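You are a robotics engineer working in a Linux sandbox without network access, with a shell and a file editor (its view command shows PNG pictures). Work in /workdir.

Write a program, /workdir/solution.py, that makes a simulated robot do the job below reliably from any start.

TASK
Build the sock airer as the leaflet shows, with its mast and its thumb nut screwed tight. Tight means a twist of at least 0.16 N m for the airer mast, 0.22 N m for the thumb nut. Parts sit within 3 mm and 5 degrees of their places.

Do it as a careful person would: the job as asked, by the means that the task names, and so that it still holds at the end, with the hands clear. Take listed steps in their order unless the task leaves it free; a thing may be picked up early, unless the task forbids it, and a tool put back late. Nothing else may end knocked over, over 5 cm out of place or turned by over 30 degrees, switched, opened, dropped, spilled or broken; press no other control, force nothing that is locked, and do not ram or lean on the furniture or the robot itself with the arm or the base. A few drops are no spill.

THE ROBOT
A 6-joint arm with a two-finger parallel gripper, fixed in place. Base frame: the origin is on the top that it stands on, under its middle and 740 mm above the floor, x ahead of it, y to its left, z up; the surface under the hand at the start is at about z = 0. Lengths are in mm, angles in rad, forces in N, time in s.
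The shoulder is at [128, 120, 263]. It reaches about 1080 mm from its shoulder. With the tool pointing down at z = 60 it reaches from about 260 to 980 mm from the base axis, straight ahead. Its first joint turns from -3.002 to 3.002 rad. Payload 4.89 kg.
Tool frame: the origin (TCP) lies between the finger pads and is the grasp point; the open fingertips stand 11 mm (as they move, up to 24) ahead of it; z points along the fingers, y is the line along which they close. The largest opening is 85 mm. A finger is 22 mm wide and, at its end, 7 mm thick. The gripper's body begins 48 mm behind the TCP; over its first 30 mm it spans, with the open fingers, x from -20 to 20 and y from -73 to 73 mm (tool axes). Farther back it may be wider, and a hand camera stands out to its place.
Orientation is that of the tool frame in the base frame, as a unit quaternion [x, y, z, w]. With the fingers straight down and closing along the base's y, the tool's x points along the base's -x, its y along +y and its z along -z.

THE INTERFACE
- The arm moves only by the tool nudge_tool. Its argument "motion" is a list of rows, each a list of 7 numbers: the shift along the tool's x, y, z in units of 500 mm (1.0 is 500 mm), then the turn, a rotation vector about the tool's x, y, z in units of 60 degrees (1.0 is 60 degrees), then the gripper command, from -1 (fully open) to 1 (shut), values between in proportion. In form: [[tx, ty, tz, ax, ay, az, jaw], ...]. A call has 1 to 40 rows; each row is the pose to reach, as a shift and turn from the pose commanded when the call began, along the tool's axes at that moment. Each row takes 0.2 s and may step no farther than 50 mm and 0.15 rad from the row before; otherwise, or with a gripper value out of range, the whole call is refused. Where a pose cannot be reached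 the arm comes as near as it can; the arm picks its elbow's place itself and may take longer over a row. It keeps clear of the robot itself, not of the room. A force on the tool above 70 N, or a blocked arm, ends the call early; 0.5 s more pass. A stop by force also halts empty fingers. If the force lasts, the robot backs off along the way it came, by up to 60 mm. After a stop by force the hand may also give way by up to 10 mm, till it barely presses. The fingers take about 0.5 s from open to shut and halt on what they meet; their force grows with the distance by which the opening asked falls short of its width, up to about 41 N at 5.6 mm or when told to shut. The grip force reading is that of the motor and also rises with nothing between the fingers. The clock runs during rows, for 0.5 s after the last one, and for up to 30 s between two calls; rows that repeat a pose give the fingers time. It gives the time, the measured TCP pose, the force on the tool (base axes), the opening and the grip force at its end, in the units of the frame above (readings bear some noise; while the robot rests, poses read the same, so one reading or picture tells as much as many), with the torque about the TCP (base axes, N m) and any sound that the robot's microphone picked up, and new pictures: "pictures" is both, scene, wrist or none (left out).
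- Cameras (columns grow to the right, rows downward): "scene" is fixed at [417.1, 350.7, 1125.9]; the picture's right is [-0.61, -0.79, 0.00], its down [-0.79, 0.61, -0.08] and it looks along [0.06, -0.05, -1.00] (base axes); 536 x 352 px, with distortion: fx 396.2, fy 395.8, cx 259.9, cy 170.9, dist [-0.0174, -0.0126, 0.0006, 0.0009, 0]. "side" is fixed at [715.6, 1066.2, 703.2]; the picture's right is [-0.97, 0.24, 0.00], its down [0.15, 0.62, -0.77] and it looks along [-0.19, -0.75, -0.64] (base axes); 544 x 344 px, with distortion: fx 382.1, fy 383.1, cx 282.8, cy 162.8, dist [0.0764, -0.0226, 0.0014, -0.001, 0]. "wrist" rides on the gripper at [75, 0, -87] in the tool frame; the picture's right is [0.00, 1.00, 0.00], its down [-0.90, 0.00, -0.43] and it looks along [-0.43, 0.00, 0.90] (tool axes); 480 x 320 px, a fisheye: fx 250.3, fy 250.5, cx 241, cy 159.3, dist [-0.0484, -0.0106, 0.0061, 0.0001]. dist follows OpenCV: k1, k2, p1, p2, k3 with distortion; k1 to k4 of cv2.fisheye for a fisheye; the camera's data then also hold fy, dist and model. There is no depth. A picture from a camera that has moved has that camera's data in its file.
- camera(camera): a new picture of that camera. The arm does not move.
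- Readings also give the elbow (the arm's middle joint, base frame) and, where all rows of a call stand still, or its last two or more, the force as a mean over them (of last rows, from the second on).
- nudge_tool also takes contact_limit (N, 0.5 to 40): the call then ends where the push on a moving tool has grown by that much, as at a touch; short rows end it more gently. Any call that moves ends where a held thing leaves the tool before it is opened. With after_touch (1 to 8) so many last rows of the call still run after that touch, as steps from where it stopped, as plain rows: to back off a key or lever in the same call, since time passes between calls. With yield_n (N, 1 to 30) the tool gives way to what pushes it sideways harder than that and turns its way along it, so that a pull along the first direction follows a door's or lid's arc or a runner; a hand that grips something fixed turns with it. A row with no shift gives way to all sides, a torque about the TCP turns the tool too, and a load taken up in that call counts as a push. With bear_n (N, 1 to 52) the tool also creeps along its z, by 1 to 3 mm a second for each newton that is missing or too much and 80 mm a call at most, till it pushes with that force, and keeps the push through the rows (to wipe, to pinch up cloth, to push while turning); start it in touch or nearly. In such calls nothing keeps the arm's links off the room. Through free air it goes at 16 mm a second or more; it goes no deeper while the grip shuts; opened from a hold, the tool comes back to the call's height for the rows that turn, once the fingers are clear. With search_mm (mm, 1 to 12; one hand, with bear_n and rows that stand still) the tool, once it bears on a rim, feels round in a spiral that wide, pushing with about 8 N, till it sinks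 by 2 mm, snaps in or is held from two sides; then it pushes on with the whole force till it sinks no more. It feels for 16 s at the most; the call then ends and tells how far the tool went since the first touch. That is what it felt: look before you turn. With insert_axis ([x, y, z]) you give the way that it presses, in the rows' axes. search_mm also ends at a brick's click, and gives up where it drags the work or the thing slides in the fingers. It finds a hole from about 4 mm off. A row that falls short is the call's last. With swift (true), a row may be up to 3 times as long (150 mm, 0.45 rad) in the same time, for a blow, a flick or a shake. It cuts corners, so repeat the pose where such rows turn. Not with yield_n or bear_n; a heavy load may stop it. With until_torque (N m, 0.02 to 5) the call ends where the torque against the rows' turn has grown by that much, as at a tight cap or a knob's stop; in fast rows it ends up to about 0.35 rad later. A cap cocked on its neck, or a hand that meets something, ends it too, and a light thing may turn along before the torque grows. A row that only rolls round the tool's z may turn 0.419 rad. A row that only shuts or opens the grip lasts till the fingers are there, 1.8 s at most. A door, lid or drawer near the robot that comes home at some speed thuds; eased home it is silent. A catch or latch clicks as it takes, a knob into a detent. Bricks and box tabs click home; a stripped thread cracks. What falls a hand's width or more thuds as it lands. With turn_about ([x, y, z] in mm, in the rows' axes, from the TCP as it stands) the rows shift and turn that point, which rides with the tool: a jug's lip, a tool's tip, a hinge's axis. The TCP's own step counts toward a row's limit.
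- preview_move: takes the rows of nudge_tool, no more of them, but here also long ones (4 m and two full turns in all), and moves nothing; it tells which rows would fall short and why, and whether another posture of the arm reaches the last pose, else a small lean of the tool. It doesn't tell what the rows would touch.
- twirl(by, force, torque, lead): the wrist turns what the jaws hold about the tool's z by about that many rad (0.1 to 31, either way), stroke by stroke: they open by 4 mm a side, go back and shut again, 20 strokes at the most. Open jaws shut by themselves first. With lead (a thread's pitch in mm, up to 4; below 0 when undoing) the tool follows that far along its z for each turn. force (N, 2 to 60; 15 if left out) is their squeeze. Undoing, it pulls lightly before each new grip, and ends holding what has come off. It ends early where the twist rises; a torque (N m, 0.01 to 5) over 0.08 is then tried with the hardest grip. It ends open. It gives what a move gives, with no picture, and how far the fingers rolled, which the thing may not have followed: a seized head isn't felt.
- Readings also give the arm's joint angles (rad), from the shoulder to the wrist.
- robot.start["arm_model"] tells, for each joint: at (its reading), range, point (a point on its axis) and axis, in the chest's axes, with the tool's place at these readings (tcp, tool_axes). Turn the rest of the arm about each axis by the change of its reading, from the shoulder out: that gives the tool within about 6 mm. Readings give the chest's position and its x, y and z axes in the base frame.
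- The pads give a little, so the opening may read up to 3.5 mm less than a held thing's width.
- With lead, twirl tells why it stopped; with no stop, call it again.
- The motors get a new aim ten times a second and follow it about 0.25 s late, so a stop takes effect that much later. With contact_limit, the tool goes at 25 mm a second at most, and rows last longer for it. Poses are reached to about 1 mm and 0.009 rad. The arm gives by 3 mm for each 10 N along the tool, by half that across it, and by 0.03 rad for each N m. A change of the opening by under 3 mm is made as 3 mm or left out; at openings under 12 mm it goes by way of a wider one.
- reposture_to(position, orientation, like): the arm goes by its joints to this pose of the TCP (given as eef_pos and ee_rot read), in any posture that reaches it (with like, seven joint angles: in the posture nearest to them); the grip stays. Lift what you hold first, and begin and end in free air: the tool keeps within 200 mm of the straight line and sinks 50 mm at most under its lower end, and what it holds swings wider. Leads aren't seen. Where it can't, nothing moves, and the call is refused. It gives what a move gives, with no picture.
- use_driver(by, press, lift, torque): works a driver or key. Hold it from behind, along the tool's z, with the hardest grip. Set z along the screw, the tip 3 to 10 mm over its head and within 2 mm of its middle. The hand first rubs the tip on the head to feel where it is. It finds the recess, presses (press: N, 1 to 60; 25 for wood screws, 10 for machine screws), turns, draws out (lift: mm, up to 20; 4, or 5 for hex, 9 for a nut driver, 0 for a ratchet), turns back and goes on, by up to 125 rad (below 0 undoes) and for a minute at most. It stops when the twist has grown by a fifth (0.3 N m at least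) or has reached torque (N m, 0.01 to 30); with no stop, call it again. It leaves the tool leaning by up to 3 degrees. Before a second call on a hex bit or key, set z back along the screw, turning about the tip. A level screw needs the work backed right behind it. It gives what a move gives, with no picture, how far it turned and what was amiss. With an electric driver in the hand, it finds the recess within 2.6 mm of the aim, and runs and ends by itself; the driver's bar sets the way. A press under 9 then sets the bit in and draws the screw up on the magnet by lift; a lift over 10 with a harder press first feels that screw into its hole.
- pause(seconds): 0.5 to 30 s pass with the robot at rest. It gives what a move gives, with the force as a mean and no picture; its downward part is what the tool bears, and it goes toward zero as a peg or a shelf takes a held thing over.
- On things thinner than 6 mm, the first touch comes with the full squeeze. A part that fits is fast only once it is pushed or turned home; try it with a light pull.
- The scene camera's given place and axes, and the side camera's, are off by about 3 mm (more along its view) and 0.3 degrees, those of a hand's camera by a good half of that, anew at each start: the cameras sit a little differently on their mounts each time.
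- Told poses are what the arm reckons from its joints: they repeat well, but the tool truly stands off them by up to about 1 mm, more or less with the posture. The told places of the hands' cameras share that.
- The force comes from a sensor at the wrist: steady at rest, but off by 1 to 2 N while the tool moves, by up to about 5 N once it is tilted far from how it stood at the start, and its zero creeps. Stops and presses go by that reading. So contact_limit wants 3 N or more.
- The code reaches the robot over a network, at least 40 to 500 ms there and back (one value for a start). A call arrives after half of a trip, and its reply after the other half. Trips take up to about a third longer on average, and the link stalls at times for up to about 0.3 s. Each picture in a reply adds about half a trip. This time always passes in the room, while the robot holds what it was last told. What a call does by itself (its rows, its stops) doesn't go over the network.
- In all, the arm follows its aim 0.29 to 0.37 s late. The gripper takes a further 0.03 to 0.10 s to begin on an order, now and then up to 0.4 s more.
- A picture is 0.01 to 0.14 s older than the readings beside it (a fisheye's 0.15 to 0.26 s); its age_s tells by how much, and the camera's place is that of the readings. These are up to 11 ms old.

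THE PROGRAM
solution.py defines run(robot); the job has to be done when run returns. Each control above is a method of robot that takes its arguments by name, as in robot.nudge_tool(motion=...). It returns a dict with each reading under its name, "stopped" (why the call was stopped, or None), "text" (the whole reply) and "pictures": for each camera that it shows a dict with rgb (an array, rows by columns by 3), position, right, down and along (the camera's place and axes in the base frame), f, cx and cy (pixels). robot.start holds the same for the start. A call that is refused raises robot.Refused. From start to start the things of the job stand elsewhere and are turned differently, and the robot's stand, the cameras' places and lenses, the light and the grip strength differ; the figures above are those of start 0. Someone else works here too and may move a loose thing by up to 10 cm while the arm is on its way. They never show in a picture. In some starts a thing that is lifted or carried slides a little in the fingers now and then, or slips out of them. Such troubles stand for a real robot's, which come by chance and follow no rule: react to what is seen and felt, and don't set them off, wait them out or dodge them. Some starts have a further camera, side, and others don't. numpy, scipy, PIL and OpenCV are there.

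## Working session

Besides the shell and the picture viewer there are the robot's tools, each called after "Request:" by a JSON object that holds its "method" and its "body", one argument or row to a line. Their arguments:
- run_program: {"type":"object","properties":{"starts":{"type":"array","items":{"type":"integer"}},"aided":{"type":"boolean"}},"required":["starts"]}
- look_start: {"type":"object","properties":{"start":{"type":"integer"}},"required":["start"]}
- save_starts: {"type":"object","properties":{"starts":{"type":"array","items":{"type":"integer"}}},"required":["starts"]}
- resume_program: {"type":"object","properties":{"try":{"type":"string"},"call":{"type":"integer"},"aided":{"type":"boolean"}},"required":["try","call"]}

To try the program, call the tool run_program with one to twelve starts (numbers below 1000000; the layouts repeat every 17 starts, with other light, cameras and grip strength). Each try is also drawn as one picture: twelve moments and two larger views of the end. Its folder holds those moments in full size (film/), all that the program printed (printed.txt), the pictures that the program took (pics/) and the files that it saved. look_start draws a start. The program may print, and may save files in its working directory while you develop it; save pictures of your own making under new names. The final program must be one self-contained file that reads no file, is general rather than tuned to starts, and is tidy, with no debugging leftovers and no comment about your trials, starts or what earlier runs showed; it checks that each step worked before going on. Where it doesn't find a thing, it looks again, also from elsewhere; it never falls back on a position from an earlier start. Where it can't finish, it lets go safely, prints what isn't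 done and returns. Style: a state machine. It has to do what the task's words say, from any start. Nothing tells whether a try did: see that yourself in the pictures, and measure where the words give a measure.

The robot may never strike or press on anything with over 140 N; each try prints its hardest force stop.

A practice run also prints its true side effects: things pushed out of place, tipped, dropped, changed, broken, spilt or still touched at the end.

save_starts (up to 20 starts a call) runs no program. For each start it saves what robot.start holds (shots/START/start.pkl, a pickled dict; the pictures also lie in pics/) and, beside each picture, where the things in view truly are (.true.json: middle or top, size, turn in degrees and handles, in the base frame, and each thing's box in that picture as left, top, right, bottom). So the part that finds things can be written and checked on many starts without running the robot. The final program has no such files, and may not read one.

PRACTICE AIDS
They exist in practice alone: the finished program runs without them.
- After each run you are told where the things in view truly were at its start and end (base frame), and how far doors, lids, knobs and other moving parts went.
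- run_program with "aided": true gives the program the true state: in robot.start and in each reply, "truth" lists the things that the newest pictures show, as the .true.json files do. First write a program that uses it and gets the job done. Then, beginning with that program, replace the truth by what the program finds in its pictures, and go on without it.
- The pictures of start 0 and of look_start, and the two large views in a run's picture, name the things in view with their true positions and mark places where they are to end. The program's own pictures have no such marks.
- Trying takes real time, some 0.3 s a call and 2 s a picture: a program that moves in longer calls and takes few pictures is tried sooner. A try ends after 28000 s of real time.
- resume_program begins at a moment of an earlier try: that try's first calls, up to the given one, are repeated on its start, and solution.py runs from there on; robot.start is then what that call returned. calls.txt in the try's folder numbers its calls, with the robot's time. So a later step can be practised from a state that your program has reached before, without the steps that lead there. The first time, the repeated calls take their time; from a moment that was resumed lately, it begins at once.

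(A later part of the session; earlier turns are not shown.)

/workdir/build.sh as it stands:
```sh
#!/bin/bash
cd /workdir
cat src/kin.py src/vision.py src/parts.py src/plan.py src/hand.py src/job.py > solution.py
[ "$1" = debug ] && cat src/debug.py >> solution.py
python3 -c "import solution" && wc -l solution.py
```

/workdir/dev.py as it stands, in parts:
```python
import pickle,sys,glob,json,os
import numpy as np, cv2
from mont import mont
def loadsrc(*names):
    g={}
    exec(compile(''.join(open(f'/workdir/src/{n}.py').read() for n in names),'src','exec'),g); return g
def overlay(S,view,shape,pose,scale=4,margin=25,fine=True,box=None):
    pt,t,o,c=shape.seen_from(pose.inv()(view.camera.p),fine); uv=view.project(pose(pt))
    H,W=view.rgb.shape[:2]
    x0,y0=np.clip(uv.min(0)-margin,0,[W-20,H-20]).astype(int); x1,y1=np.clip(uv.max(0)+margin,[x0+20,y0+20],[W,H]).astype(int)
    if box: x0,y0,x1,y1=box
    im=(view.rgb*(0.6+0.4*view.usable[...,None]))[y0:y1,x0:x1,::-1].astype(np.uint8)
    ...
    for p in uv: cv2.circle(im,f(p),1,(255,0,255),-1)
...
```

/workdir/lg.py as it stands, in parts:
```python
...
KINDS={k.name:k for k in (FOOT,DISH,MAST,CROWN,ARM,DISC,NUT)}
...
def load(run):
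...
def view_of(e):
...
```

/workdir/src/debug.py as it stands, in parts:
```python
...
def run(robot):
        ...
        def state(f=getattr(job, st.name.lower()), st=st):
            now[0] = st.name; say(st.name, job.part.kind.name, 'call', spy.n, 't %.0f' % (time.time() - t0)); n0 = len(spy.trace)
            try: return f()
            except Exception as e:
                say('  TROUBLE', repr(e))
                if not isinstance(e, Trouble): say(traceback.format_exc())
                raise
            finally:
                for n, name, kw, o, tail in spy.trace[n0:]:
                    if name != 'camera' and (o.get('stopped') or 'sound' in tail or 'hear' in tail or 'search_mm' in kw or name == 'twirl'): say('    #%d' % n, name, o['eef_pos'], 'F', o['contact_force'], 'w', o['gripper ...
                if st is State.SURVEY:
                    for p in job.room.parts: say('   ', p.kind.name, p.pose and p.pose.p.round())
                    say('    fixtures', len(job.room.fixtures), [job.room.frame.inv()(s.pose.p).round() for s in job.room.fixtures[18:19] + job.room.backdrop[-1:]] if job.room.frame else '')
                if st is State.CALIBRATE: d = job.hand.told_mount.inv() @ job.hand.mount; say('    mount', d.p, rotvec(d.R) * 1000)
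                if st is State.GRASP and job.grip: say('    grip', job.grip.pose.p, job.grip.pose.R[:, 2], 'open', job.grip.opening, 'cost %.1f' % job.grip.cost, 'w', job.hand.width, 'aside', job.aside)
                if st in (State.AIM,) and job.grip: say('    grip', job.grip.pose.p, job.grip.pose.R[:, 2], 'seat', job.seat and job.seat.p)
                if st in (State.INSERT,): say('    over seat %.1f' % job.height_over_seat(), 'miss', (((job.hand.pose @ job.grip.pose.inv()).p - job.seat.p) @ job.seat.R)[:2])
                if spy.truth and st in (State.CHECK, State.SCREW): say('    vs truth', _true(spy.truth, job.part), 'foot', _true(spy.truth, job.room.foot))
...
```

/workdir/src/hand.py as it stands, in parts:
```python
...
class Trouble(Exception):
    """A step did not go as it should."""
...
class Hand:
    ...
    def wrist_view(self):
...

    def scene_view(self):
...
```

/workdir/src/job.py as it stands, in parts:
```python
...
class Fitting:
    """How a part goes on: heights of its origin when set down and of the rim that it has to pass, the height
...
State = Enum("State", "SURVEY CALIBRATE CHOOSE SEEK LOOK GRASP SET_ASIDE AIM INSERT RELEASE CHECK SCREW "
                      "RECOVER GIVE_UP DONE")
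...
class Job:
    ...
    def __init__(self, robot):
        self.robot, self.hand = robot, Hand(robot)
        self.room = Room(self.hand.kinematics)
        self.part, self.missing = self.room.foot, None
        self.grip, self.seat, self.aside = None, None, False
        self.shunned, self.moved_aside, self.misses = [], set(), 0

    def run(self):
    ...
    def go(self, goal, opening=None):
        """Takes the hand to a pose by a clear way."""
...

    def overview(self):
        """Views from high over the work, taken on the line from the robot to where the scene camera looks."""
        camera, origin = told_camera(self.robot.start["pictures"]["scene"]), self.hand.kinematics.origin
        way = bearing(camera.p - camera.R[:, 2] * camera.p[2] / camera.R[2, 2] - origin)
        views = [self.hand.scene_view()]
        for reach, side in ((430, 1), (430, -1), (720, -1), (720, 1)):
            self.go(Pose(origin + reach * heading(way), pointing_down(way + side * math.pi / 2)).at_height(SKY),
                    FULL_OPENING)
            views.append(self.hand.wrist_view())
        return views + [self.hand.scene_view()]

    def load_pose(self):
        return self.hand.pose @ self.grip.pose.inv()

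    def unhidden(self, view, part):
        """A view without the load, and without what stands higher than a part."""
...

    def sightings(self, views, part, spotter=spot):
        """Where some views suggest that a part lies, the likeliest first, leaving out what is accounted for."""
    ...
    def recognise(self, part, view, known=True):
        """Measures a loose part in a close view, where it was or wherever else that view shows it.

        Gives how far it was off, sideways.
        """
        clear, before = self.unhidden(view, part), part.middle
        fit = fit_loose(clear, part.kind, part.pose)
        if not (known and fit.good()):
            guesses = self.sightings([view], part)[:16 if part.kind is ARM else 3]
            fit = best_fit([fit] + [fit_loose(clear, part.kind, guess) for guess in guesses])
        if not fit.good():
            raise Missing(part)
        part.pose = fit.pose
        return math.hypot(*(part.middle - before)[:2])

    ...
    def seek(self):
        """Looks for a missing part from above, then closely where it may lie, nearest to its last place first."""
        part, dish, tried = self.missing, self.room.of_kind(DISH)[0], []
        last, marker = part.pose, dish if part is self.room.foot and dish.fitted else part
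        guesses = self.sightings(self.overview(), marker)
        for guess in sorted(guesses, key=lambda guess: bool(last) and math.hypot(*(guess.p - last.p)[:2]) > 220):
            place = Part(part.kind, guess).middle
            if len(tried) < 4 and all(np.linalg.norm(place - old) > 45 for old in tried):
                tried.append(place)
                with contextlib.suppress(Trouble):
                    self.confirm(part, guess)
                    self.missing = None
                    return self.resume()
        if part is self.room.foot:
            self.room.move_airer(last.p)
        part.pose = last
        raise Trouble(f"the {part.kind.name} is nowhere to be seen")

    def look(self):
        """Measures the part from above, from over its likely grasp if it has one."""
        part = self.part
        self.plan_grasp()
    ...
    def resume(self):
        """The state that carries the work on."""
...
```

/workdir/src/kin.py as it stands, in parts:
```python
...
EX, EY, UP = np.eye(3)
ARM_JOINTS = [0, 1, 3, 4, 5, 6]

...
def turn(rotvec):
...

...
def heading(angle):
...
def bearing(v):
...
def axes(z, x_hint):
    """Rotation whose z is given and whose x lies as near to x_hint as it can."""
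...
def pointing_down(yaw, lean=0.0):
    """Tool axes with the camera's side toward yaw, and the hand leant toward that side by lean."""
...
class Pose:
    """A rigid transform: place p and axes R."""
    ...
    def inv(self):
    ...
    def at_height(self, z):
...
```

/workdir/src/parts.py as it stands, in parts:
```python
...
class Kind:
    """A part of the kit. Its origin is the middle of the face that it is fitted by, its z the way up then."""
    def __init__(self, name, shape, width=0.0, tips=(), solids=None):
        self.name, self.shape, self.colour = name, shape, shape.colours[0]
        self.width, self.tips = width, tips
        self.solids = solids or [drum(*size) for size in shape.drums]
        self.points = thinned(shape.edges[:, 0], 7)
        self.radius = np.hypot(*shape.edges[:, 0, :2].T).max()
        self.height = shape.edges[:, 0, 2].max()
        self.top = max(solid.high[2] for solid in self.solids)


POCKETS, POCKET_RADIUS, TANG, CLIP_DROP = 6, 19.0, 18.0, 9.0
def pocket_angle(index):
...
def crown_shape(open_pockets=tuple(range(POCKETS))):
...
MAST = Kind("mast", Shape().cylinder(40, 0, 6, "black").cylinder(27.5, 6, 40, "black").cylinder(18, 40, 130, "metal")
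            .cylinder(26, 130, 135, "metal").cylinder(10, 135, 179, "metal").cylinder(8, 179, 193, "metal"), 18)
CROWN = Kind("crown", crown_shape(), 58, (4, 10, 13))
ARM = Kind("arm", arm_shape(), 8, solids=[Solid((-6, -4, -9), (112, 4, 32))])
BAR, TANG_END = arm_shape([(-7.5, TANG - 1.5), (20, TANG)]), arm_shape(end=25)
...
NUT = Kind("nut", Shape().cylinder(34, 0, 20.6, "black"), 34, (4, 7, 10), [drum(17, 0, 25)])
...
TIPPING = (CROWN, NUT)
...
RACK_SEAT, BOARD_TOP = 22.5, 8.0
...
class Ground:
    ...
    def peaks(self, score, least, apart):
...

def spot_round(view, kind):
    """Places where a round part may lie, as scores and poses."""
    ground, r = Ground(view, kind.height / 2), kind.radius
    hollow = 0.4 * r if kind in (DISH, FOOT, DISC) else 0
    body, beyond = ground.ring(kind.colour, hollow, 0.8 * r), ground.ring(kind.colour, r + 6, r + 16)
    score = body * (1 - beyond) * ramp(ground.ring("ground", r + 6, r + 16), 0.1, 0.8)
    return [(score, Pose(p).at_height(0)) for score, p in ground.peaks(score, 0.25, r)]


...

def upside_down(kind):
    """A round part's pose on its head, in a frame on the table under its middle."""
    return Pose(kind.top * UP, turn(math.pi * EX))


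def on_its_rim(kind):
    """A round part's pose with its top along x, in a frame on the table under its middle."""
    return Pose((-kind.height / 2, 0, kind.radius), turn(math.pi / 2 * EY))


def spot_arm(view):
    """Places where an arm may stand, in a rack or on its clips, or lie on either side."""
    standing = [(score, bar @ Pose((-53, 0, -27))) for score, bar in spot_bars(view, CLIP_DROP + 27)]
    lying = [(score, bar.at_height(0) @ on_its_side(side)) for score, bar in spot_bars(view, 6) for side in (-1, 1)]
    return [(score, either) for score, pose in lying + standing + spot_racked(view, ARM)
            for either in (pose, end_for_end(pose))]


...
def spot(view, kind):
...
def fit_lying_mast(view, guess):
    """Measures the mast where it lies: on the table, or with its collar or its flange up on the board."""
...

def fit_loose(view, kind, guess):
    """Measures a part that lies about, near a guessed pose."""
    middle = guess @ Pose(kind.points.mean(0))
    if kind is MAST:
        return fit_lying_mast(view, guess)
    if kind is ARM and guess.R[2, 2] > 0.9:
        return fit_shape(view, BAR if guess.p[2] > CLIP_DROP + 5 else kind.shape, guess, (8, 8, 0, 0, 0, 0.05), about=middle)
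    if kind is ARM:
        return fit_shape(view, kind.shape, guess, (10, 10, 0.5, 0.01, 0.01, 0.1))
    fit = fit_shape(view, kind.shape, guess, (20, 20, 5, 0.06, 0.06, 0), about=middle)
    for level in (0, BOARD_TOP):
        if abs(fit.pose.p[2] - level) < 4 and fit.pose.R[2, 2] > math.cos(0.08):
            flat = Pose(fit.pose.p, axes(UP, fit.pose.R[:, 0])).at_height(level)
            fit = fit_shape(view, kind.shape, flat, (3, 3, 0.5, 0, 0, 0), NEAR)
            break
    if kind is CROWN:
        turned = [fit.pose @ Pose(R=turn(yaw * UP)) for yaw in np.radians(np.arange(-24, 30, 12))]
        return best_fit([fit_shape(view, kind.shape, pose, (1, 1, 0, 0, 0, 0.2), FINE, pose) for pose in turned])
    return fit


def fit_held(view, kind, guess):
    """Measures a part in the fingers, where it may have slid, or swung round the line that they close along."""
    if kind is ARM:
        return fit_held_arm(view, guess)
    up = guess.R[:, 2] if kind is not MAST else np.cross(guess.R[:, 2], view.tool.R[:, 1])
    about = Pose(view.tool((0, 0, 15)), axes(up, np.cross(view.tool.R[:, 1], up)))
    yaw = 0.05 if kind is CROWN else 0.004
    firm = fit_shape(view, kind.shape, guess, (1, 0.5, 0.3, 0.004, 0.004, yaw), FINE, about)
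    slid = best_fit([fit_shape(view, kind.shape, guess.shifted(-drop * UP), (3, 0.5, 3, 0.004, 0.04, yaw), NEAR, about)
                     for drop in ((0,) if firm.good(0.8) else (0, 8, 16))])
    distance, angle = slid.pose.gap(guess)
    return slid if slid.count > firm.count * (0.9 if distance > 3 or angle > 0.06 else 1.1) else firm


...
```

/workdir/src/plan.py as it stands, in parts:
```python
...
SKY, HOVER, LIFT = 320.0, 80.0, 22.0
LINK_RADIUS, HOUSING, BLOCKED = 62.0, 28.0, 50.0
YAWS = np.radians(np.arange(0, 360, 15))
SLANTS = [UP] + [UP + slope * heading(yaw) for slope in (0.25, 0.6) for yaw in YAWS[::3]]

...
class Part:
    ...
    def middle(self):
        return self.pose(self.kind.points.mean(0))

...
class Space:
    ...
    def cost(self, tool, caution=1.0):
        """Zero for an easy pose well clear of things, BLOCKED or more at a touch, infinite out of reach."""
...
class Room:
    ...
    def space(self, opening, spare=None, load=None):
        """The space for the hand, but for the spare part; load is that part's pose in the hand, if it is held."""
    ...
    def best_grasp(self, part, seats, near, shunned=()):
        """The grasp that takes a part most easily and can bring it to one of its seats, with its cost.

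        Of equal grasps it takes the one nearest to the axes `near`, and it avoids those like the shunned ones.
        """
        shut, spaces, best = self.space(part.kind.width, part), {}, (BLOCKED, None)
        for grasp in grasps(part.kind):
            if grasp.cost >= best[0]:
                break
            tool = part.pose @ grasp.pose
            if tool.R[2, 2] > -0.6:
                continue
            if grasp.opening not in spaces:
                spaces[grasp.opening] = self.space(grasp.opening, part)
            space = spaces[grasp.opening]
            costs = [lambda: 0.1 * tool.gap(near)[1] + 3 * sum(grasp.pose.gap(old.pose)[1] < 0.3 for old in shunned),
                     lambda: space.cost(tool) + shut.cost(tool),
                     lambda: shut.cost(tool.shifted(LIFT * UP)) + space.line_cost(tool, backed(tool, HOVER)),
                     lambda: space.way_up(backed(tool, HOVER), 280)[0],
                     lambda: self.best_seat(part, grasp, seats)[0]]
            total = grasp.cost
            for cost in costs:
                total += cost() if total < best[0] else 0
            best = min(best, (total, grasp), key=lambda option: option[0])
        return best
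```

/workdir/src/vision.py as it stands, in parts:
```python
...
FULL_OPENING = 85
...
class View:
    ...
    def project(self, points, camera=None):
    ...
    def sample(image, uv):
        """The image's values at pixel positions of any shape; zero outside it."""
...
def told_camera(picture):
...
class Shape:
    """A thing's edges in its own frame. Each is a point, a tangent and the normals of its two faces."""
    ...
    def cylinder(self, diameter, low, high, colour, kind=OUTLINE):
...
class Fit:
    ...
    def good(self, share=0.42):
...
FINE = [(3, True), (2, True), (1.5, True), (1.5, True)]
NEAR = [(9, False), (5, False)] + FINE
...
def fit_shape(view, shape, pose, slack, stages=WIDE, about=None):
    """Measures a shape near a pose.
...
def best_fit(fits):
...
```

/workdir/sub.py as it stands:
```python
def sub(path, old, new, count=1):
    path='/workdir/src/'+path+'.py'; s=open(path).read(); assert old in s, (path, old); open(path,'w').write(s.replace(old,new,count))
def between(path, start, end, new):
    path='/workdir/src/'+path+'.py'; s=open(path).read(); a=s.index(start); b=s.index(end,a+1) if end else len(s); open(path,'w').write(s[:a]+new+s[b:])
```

View /workdir/v/a.png

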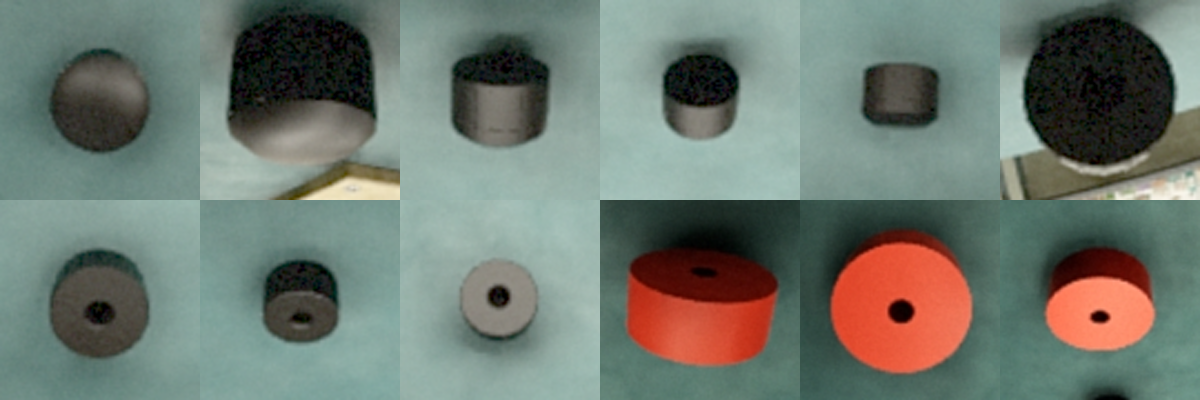

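```bash
cd /workdir && cat > p3.py <<'E'
from sub import *
sub('parts','''    return [(score, Pose(p).at_height(0)) for score, p in ground.peaks(score, 0.25, r)]
''','''    rims = [Pose(R=turn(yaw * UP)) @ on_its_rim(kind) for yaw in YAWS[:12:2] if kind in TIPPING]
    return [(score - 0.02 * (posture in rims), Pose(p).at_height(0) @ posture)
            for score, p in ground.peaks(score, 0.25, r) for posture in [Pose(), *rims]]
''')
between('parts','def upside_down(kind):','def spot_arm(view):','')
sub('parts','''def spot_round(view, kind):''','''def upside_down(kind):
    """A round part's pose on its head, in a frame on the table under its middle."""
    return Pose(kind.top * UP, turn(math.pi * EX))


def on_its_rim(kind):
    """A round part's pose with its top along x, in a frame on the table under its middle."""
    return Pose((-kind.height / 2, 0, kind.radius), turn(math.pi / 2 * EY))


def spot_round(view, kind):''')
sub('plan','YAWS = np.radians(np.arange(0, 360, 15))\n','')
sub('kin','ARM_JOINTS = ','YAWS = np.radians(np.arange(0, 360, 15))\nARM_JOINTS = ')
between('parts','def fit_loose(view, kind, guess):','def fit_held(view','''def fit_loose_arm(view, guess):
    """Measures an arm in its rack, on its clips or on its side."""
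    if guess.R[2, 2] < 0.9:
        return fit_shape(view, ARM.shape, guess, (10, 10, 0.5, 0.01, 0.01, 0.1))
    shape = BAR if guess.p[2] > CLIP_DROP + 5 else ARM.shape
    return fit_shape(view, shape, guess, (8, 8, 0, 0, 0, 0.05), about=guess @ Pose(ARM.middle))


def fit_standing(view, kind, guess):
    """Measures a round part that stands on the table or the board, or leans on the board's edge."""
    shape = crown_shape(()) if kind is CROWN else kind.shape
    fit = fit_shape(view, shape, guess, (20, 20, 5, 0.06, 0.06, 0), about=guess @ Pose(kind.middle))
    for level in (0, BOARD_TOP):
        if abs(fit.pose.p[2] - level) < 4 and fit.pose.R[2, 2] > math.cos(0.08):
            flat = Pose(fit.pose.p, axes(UP, fit.pose.R[:, 0])).at_height(level)
            fit = fit_shape(view, shape, flat, (3, 3, 0.5, 0, 0, 0), NEAR)
            break
    if kind is CROWN:
        turned = [fit.pose @ Pose(R=turn(yaw * UP)) for yaw in np.radians(np.arange(-24, 30, 12))]
        return best_fit([fit_shape(view, kind.shape, pose, (1, 1, 0, 0, 0, 0.2), FINE, pose) for pose in turned])
    return fit


def shows_holes(view, pose, holes, face):
    """Whether a ring of points on a part is much darker than another; each is a radius, a height and a turn."""
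    rings = [[radius * heading(pocket_angle(i + phase)) + height * UP for i in range(POCKETS)]
             for radius, height, phase in (holes, face)]
    dark, light = (np.median(view.sample(view.rgb, view.project(pose(ring))).sum(1)) for ring in rings)
    return dark < 0.62 * light


def fit_round(view, kind, guess):
    """Measures a round part. The crown's pockets and the nut's hole tell which way up these stand."""
    if abs(guess.R[2, 2]) < 0.7:
        shape = crown_shape(()) if kind is CROWN else kind.shape
        return fit_shape(view, shape, guess, (15, 15, 1, 0, 0, 0.25), about=Pose(guess(kind.middle)))
    fit = fit_standing(view, kind, guess if guess.R[2, 2] > 0 else guess @ upside_down(kind).inv())
    if kind not in TIPPING or kind is CROWN and shows_holes(view, fit.pose, (POCKET_RADIUS, CROWN.height, 0),
                                                            (POCKET_RADIUS, CROWN.height, 0.5)):
        return fit
    turned = fit_shape(view, kind.shape, fit.pose @ upside_down(kind), (4, 4, 2, 0, 0, 0), NEAR)
    return turned if kind is CROWN or shows_holes(view, turned.pose, (2, 0, 0), (10, 0, 0)) else fit


def fit_loose(view, kind, guess):
    """Measures a part that lies about, near a guessed pose."""
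    if kind is MAST:
        return fit_lying_mast(view, guess)
    return fit_loose_arm(view, guess) if kind is ARM else fit_round(view, kind, guess)


''')
sub('parts','''        self.radius = np.hypot''','''        self.middle = self.points.mean(0)
        self.radius = np.hypot''')
sub('plan','return self.pose(self.kind.points.mean(0))','return self.pose(self.kind.middle)')
sub('job','''        clear, before = self.unhidden(view, part), part.middle
        fit = fit_loose(clear, part.kind, part.pose)
        if not (known and fit.good()):
            guesses = self.sightings([view], part)[:16 if part.kind is ARM else 3]
            fit = best_fit([fit] + [fit_loose(clear, part.kind, guess) for guess in guesses])
        if not fit.good():
''','''        clear, before, least = self.unhidden(view, part), part.middle, 0.42 if part.kind is MAST else 0.58
        fit = fit_loose(clear, part.kind, part.pose)
        if not (known and fit.good(least + 0.12)):
            guesses = self.sightings([view], part)[:16 if part.kind in (ARM, *TIPPING) else 3]
            fit = best_fit([fit] + [fit_loose(clear, part.kind, guess) for guess in guesses])
        if not fit.good(least):
''')
E
python3 p3.py && cat > t39.py <<'E'
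from lg import *
import os,time
def dark(view,pose,holes,face):
    rings = [[radius * heading(pocket_angle(i + phase)) + height * UP for i in range(POCKETS)] for radius, height, phase in (holes, face)]
    a,b=(np.median(view.sample(view.rgb, view.project(pose(ring))).sum(1)) for ring in rings); return a/b,b
def rec(v,kind):
    G=[p for _,p in spot(v,kind)][:16]; F=[fit_loose(v,kind,g) for g in G]; F.sort(key=lambda f:-f.share*f.count); return F
def line(e,v,kind):
    t=[t for t in e['truth'] if t['name'].endswith(kind.name)][0]; t0=time.time(); F=rec(v,kind)
    if not F: return 'none',t,None
    f=F[0]; tilt=math.degrees(math.acos(np.clip(f.pose.R[2,2],-1,1))); other=[g for g in F if abs(abs(g.pose.R[2,2])-abs(f.pose.R[2,2]))>0.5]
    if kind is CROWN: d=dark(v,f.pose if tilt<90 else f.pose@upside_down(kind),(19,24,0),(19,24,.5))
    else: d=dark(v,f.pose if tilt>90 else f.pose@upside_down(kind),(2,0,0),(10,0,0))
    return '%s true %d got %d err %s %.2f %d | other %s | dark %.2f %d  %.1fs'%(kind.name,t['tilt'],tilt,(f.pose(kind.top/2*UP)-t['centre']).round(1),f.share,f.count,'%.2f %d'%(other[0].share,other[0].count) if other else '',*d,time.time()-t0),t,tilt
L,_=load('32_21')
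for i,e in enumerate(L): print(i,line(e,view_of(e),KINDS[e['part']])[0])
for d in sorted(glob.glob('runs/031_start*')):
    L,_=pickle.load(open(d+'/log.pkl','rb')); n=0
    for i,e in enumerate(L):
        if e['state'] in('LOOK','GRASP') and e['part'] in('crown','nut'):
            v=view_of(e); k=KINDS[e['part']]; f=e['fits'][0]; g=fit_loose(v,k,Pose(f[1],f[2])); t=[t for t in e['truth'] if t['name'].endswith(k.name)][0]
            dd=dark(v,g.pose if g.pose.R[2,2]>0 else g.pose@upside_down(k),(19,24,0),(19,24,.5)) if k is CROWN else dark(v,g.pose@upside_down(k) if g.pose.R[2,2]>0 else g.pose,(2,0,0),(10,0,0))
            n+=1; print(d[14:] if n==1 else '','%s%d/%d:%.2f,%.2f'%(k.name[0],t['tilt'],math.degrees(math.acos(np.clip(g.pose.R[2,2],-1,1))),g.share,dd[0]),end='')
    print()
E
python3 t39.py
```

```text
0 nut true 0 got 0 err [-0.3 -0.3 -0.5] 0.96 68 | other 0.56 40 | dark 0.72 48  0.7s
1 nut true 0 got 0 err [-1.  -3.1 -0.5] 0.51 36 | other 0.48 34 | dark 1.31 216  0.4s
2 nut true 90 got 89 err [ 0.3  0.4 -0. ] 0.87 62 | other 0.61 43 | dark 1.70 87  0.7s
3 nut true 90 got 89 err [ 0.7  0.4 -0. ] 1.00 71 | other 0.89 63 | dark 1.73 112  0.6s
4 nut true 90 got 89 err [ 0.6  0.2 -0. ] 0.77 55 | other 0.59 42 | dark 0.84 103  0.7s
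5 nut true 90 got 89 err [ 3.7 -4.8 -0.5] 0.65 46 | other 0.20 14 | dark 0.18 10  0.4s
6 nut true 180 got 180 err [-1.9  0.8  4. ] 1.00 71 | other 0.48 34 | dark 0.07 61  0.6s
7 nut true 180 got 180 err [ 0.1 -0.7 -1.8] 1.00 71 | other 0.82 58 | dark 0.08 46  0.6s
8 nut true 180 got 180 err [ 1.5 -1.3  7.1] 0.99 70 | other 0.55 39 | dark 0.03 218  0.7s
9 crown true 0 got 0 err [-0.3 -0.1  0.5] 0.99 281 | other 0.29 50 | dark 0.16 367  0.4s
10 crown true 0 got 0 err [-0.4 -0.2  0.6] 0.99 287 | other 0.35 33 | dark 0.16 253  0.6s
11 crown true 90 got 89 err [ 0.4  0.  -0.1] 1.00 109 | other 0.30 33 | dark 0.98 323  0.5s
12 crown true 90 got 89 err [ 0.5 -0.1 -0.1] 0.96 105 | other 0.50 54 | dark 1.61 149  0.7s
13 crown true 90 got 89 err [ 0.4 -0.1  1.3] 0.79 137 | other 0.19 21 | dark 0.87 287  0.5s
14 crown true 90 got 89 err [ 2.2 -1.1  0.5] 0.80 87 | other 0.17 18 | dark 1.13 64  0.5s
15 crown true 180 got 180 err [-0.5 -0.5  1.2] 0.94 103 | other 0.23 25 | dark 0.99 387  0.4s
16 crown true 180 got 179 err [-0.2 -0.2  0.3] 0.94 102 | other 0.44 48 | dark 1.00 497  0.7s
17 crown true 180 got 175 err [-0.6 -0.7  0.9] 1.00 109 | other 0.21 37 | dark 0.99 333  0.8s
18 c0/0:1.00,0.02 c0/0:0.95,0.11 n0/0:0.99,1.57 n0/0:0.92,0.75
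20 c0/0:0.98,0.18 c0/0:0.97,0.20 n0/0:1.00,0.69 n0/0:0.75,1.10
21 c0/0:0.96,0.16 c0/0:0.99,0.12 n0/0:0.97,0.79 n0/0:0.89,0.76
23 c0/0:0.99,0.17 c0/0:0.99,0.15 c180/180:0.99,1.03 c180/179:1.00,0.98
24 c0/0:0.97,0.13 c0/0:0.91,0.18 n0/0:0.97,0.91 n0/0:0.80,0.78
25 c0/0:0.98,0.12 c0/0:0.98,0.14

27 c0/0:1.00,0.02 c0/0:1.00,0.01 n0/0:1.00,0.88 n0/0:0.79,0.52
28 c0/0:0.94,0.19 c0/0:0.98,0.16 n0/0:0.99,1.26 n0/0:0.96,1.37
29 c0/0:0.98,0.13 c0/0:0.99,0.14 n0/0:1.00,0.85 n0/0:0.89,0.80
31 c0/0:0.98,0.13 c0/0:0.99,0.11 n0/0:1.00,0.78 n0/0:0.83,0.97
33 c0/0:0.98,0.18 c0/0:0.99,0.22 n0/0:0.97,0.85 n0/0:0.82,0.92
```

```bash
cd /workdir && cat > p4.py <<'E'
from sub import *
sub('parts','return dark < 0.62 * light','return dark < 0.38 * light')
between('parts','    fit = fit_standing(view, kind, guess if','def fit_loose(view, kind','''    standing = guess if guess.R[2, 2] > 0 else guess @ upside_down(kind).inv()
    fit, pockets = fit_standing(view, kind, standing), [(POCKET_RADIUS, CROWN.height, phase) for phase in (0, 0.5)]
    if kind not in TIPPING or kind is CROWN and shows_holes(view, fit.pose, *pockets):
        return fit
    on_head = Pose(fit.pose.p).at_height(standing.p[2]) @ upside_down(kind)
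    turned = fit_shape(view, kind.shape, on_head, (6, 6, 0.2, 0, 0, 0), NEAR)
    return turned if kind is CROWN or shows_holes(view, turned.pose, (2, 0, 0), (10, 0, 0)) else fit


''')
sub('plan','''                     lambda: space.cost(tool) + shut.cost(tool),
''','''                     lambda: 3 * max(-tool.R[2, 0] - 0.4, 0) + space.cost(tool) + shut.cost(tool),
''')
E
python3 p4.py; cat > t40.py <<'E'
from lg import *
rows=[]
for d in sorted(glob.glob('runs/03[12]_start*')):
    L,_=pickle.load(open(d+'/log.pkl','rb'))
    for i,e in enumerate(L):
        if e['part']=='nut' and e['state'] in('LOOK','GRASP') and e['fits']:
            t=[t for t in e['truth'] if t['name'].endswith('nut')][0]; f=e['fits'][0]; rows.append((view_of(e),Pose(f[1],f[2]),np.array(t['centre'])))
L,_=load('32_21'); rows.append((view_of(L[1]),Pose((344,-137,0)),np.array((344,-137,13.))))
for name,sh in (('now',NUT.shape),('a',Shape().cylinder(34,0,19,'black').cylinder(22,19,23.3,'black')),('b',Shape().cylinder(34,0,19.5,'black').cylinder(26,19.5,22.5,'black').cylinder(14,22.5,24.4,'black')),('c',Shape().cylinder(34,0,20,'black').cylinder(18,20,24,'black'))):
    K=Kind('nut',sh,solids=NUT.solids); F=[fit_standing(v,K,g) for v,g,c in rows]; E=np.array([f.pose(12.5*UP)-c for f,(v,g,c) in zip(F,rows)])
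    print(name,np.array([f.share for f in F]),np.sqrt((E[:-1]**2).mean(0)),E[-1])
E
python3 t40.py
```

```text
now [0.99 0.92 1.   0.75 0.97 0.89 0.97 0.8  1.   0.79 0.99 0.96 1.   0.89 1.   0.83 0.97 0.82 0.94 0.79] [0.7  0.39 0.45] [-0.34 -0.79 -0.17]
a [1.   0.87 0.97 0.8  0.99 0.93 0.97 0.95 1.   0.72 0.97 0.96 1.   0.91 1.   0.96 1.   0.7  0.96 0.61] [0.68 0.63 0.6 ] [-0.44 -1.03  0.08]
b [0.95 0.97 1.   0.83 0.99 0.9  0.97 0.92 1.   0.71 0.97 0.96 1.   0.87 1.   0.93 1.   0.89 0.96 0.61] [0.72 0.48 0.35] [-0.44 -1.04  0.27]
c [1.   0.96 1.   0.76 0.99 0.88 0.97 0.76 1.   0.7  0.99 0.96 1.   0.88 1.   0.87 1.   0.75 0.97 0.72] [0.71 0.44 0.39] [-0.42 -0.96  0.1 ]
```

```bash
cd /workdir && cat > p5.py <<'E'
from sub import *
between('job','    def overview(self):','    def load_pose(self):','''    def overview(self, aside=0.0):
        """Views from high over the work, on the line from the robot to where the scene camera looks, or beside it."""
        camera, origin = told_camera(self.robot.start["pictures"]["scene"]), self.hand.kinematics.origin
        way = bearing(camera.p - camera.R[:, 2] * camera.p[2] / camera.R[2, 2] - origin) + aside
        views = [self.hand.scene_view()]
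        for reach, side in ((430, 1), (430, -1), (720, -1), (720, 1)):
            pose = Pose(origin + reach * heading(way), pointing_down(way + side * math.pi / 2)).at_height(SKY)
            if self.space().cost(pose, 3) < 2:
                self.go(pose, FULL_OPENING)
                views.append(self.hand.wrist_view())
        return views + [self.hand.scene_view()]

''')
sub('job','''        guesses = self.sightings(self.overview(), marker)
''','''        guesses = self.sightings(self.overview((0, 0.5, -0.5)[self.vain_searches % 3]), marker)
''')
sub('job','''                    self.missing = None
                    return self.resume()
''','''                    self.missing, self.vain_searches = None, 0
                    return self.resume()
''')
sub('job','''        part.pose = last
        raise Trouble(f"the {part.kind.name} is nowhere to be seen")
''','''        part.pose = last
        self.vain_searches += 1
        if self.vain_searches > 4:
            return State.GIVE_UP
        raise Trouble(f"the {part.kind.name} is nowhere to be seen")
''')
sub('job','''        self.shunned, self.moved_aside, self.misses = [], set(), 0
''','''        self.shunned, self.moved_aside = [], set()
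        self.misses = self.vain_searches = 0
''')
sub('debug','''or 'sound' in tail or 'hear' in tail or 'search_mm' in kw or name == 'twirl'): say''','''or 'sound' in tail or 'leant' in tail or 'hear' in tail or 'search_mm' in kw or name == 'twirl'): say''')
E
python3 p5.py; ./build.sh debug
```

```text
1815 solution.py
```

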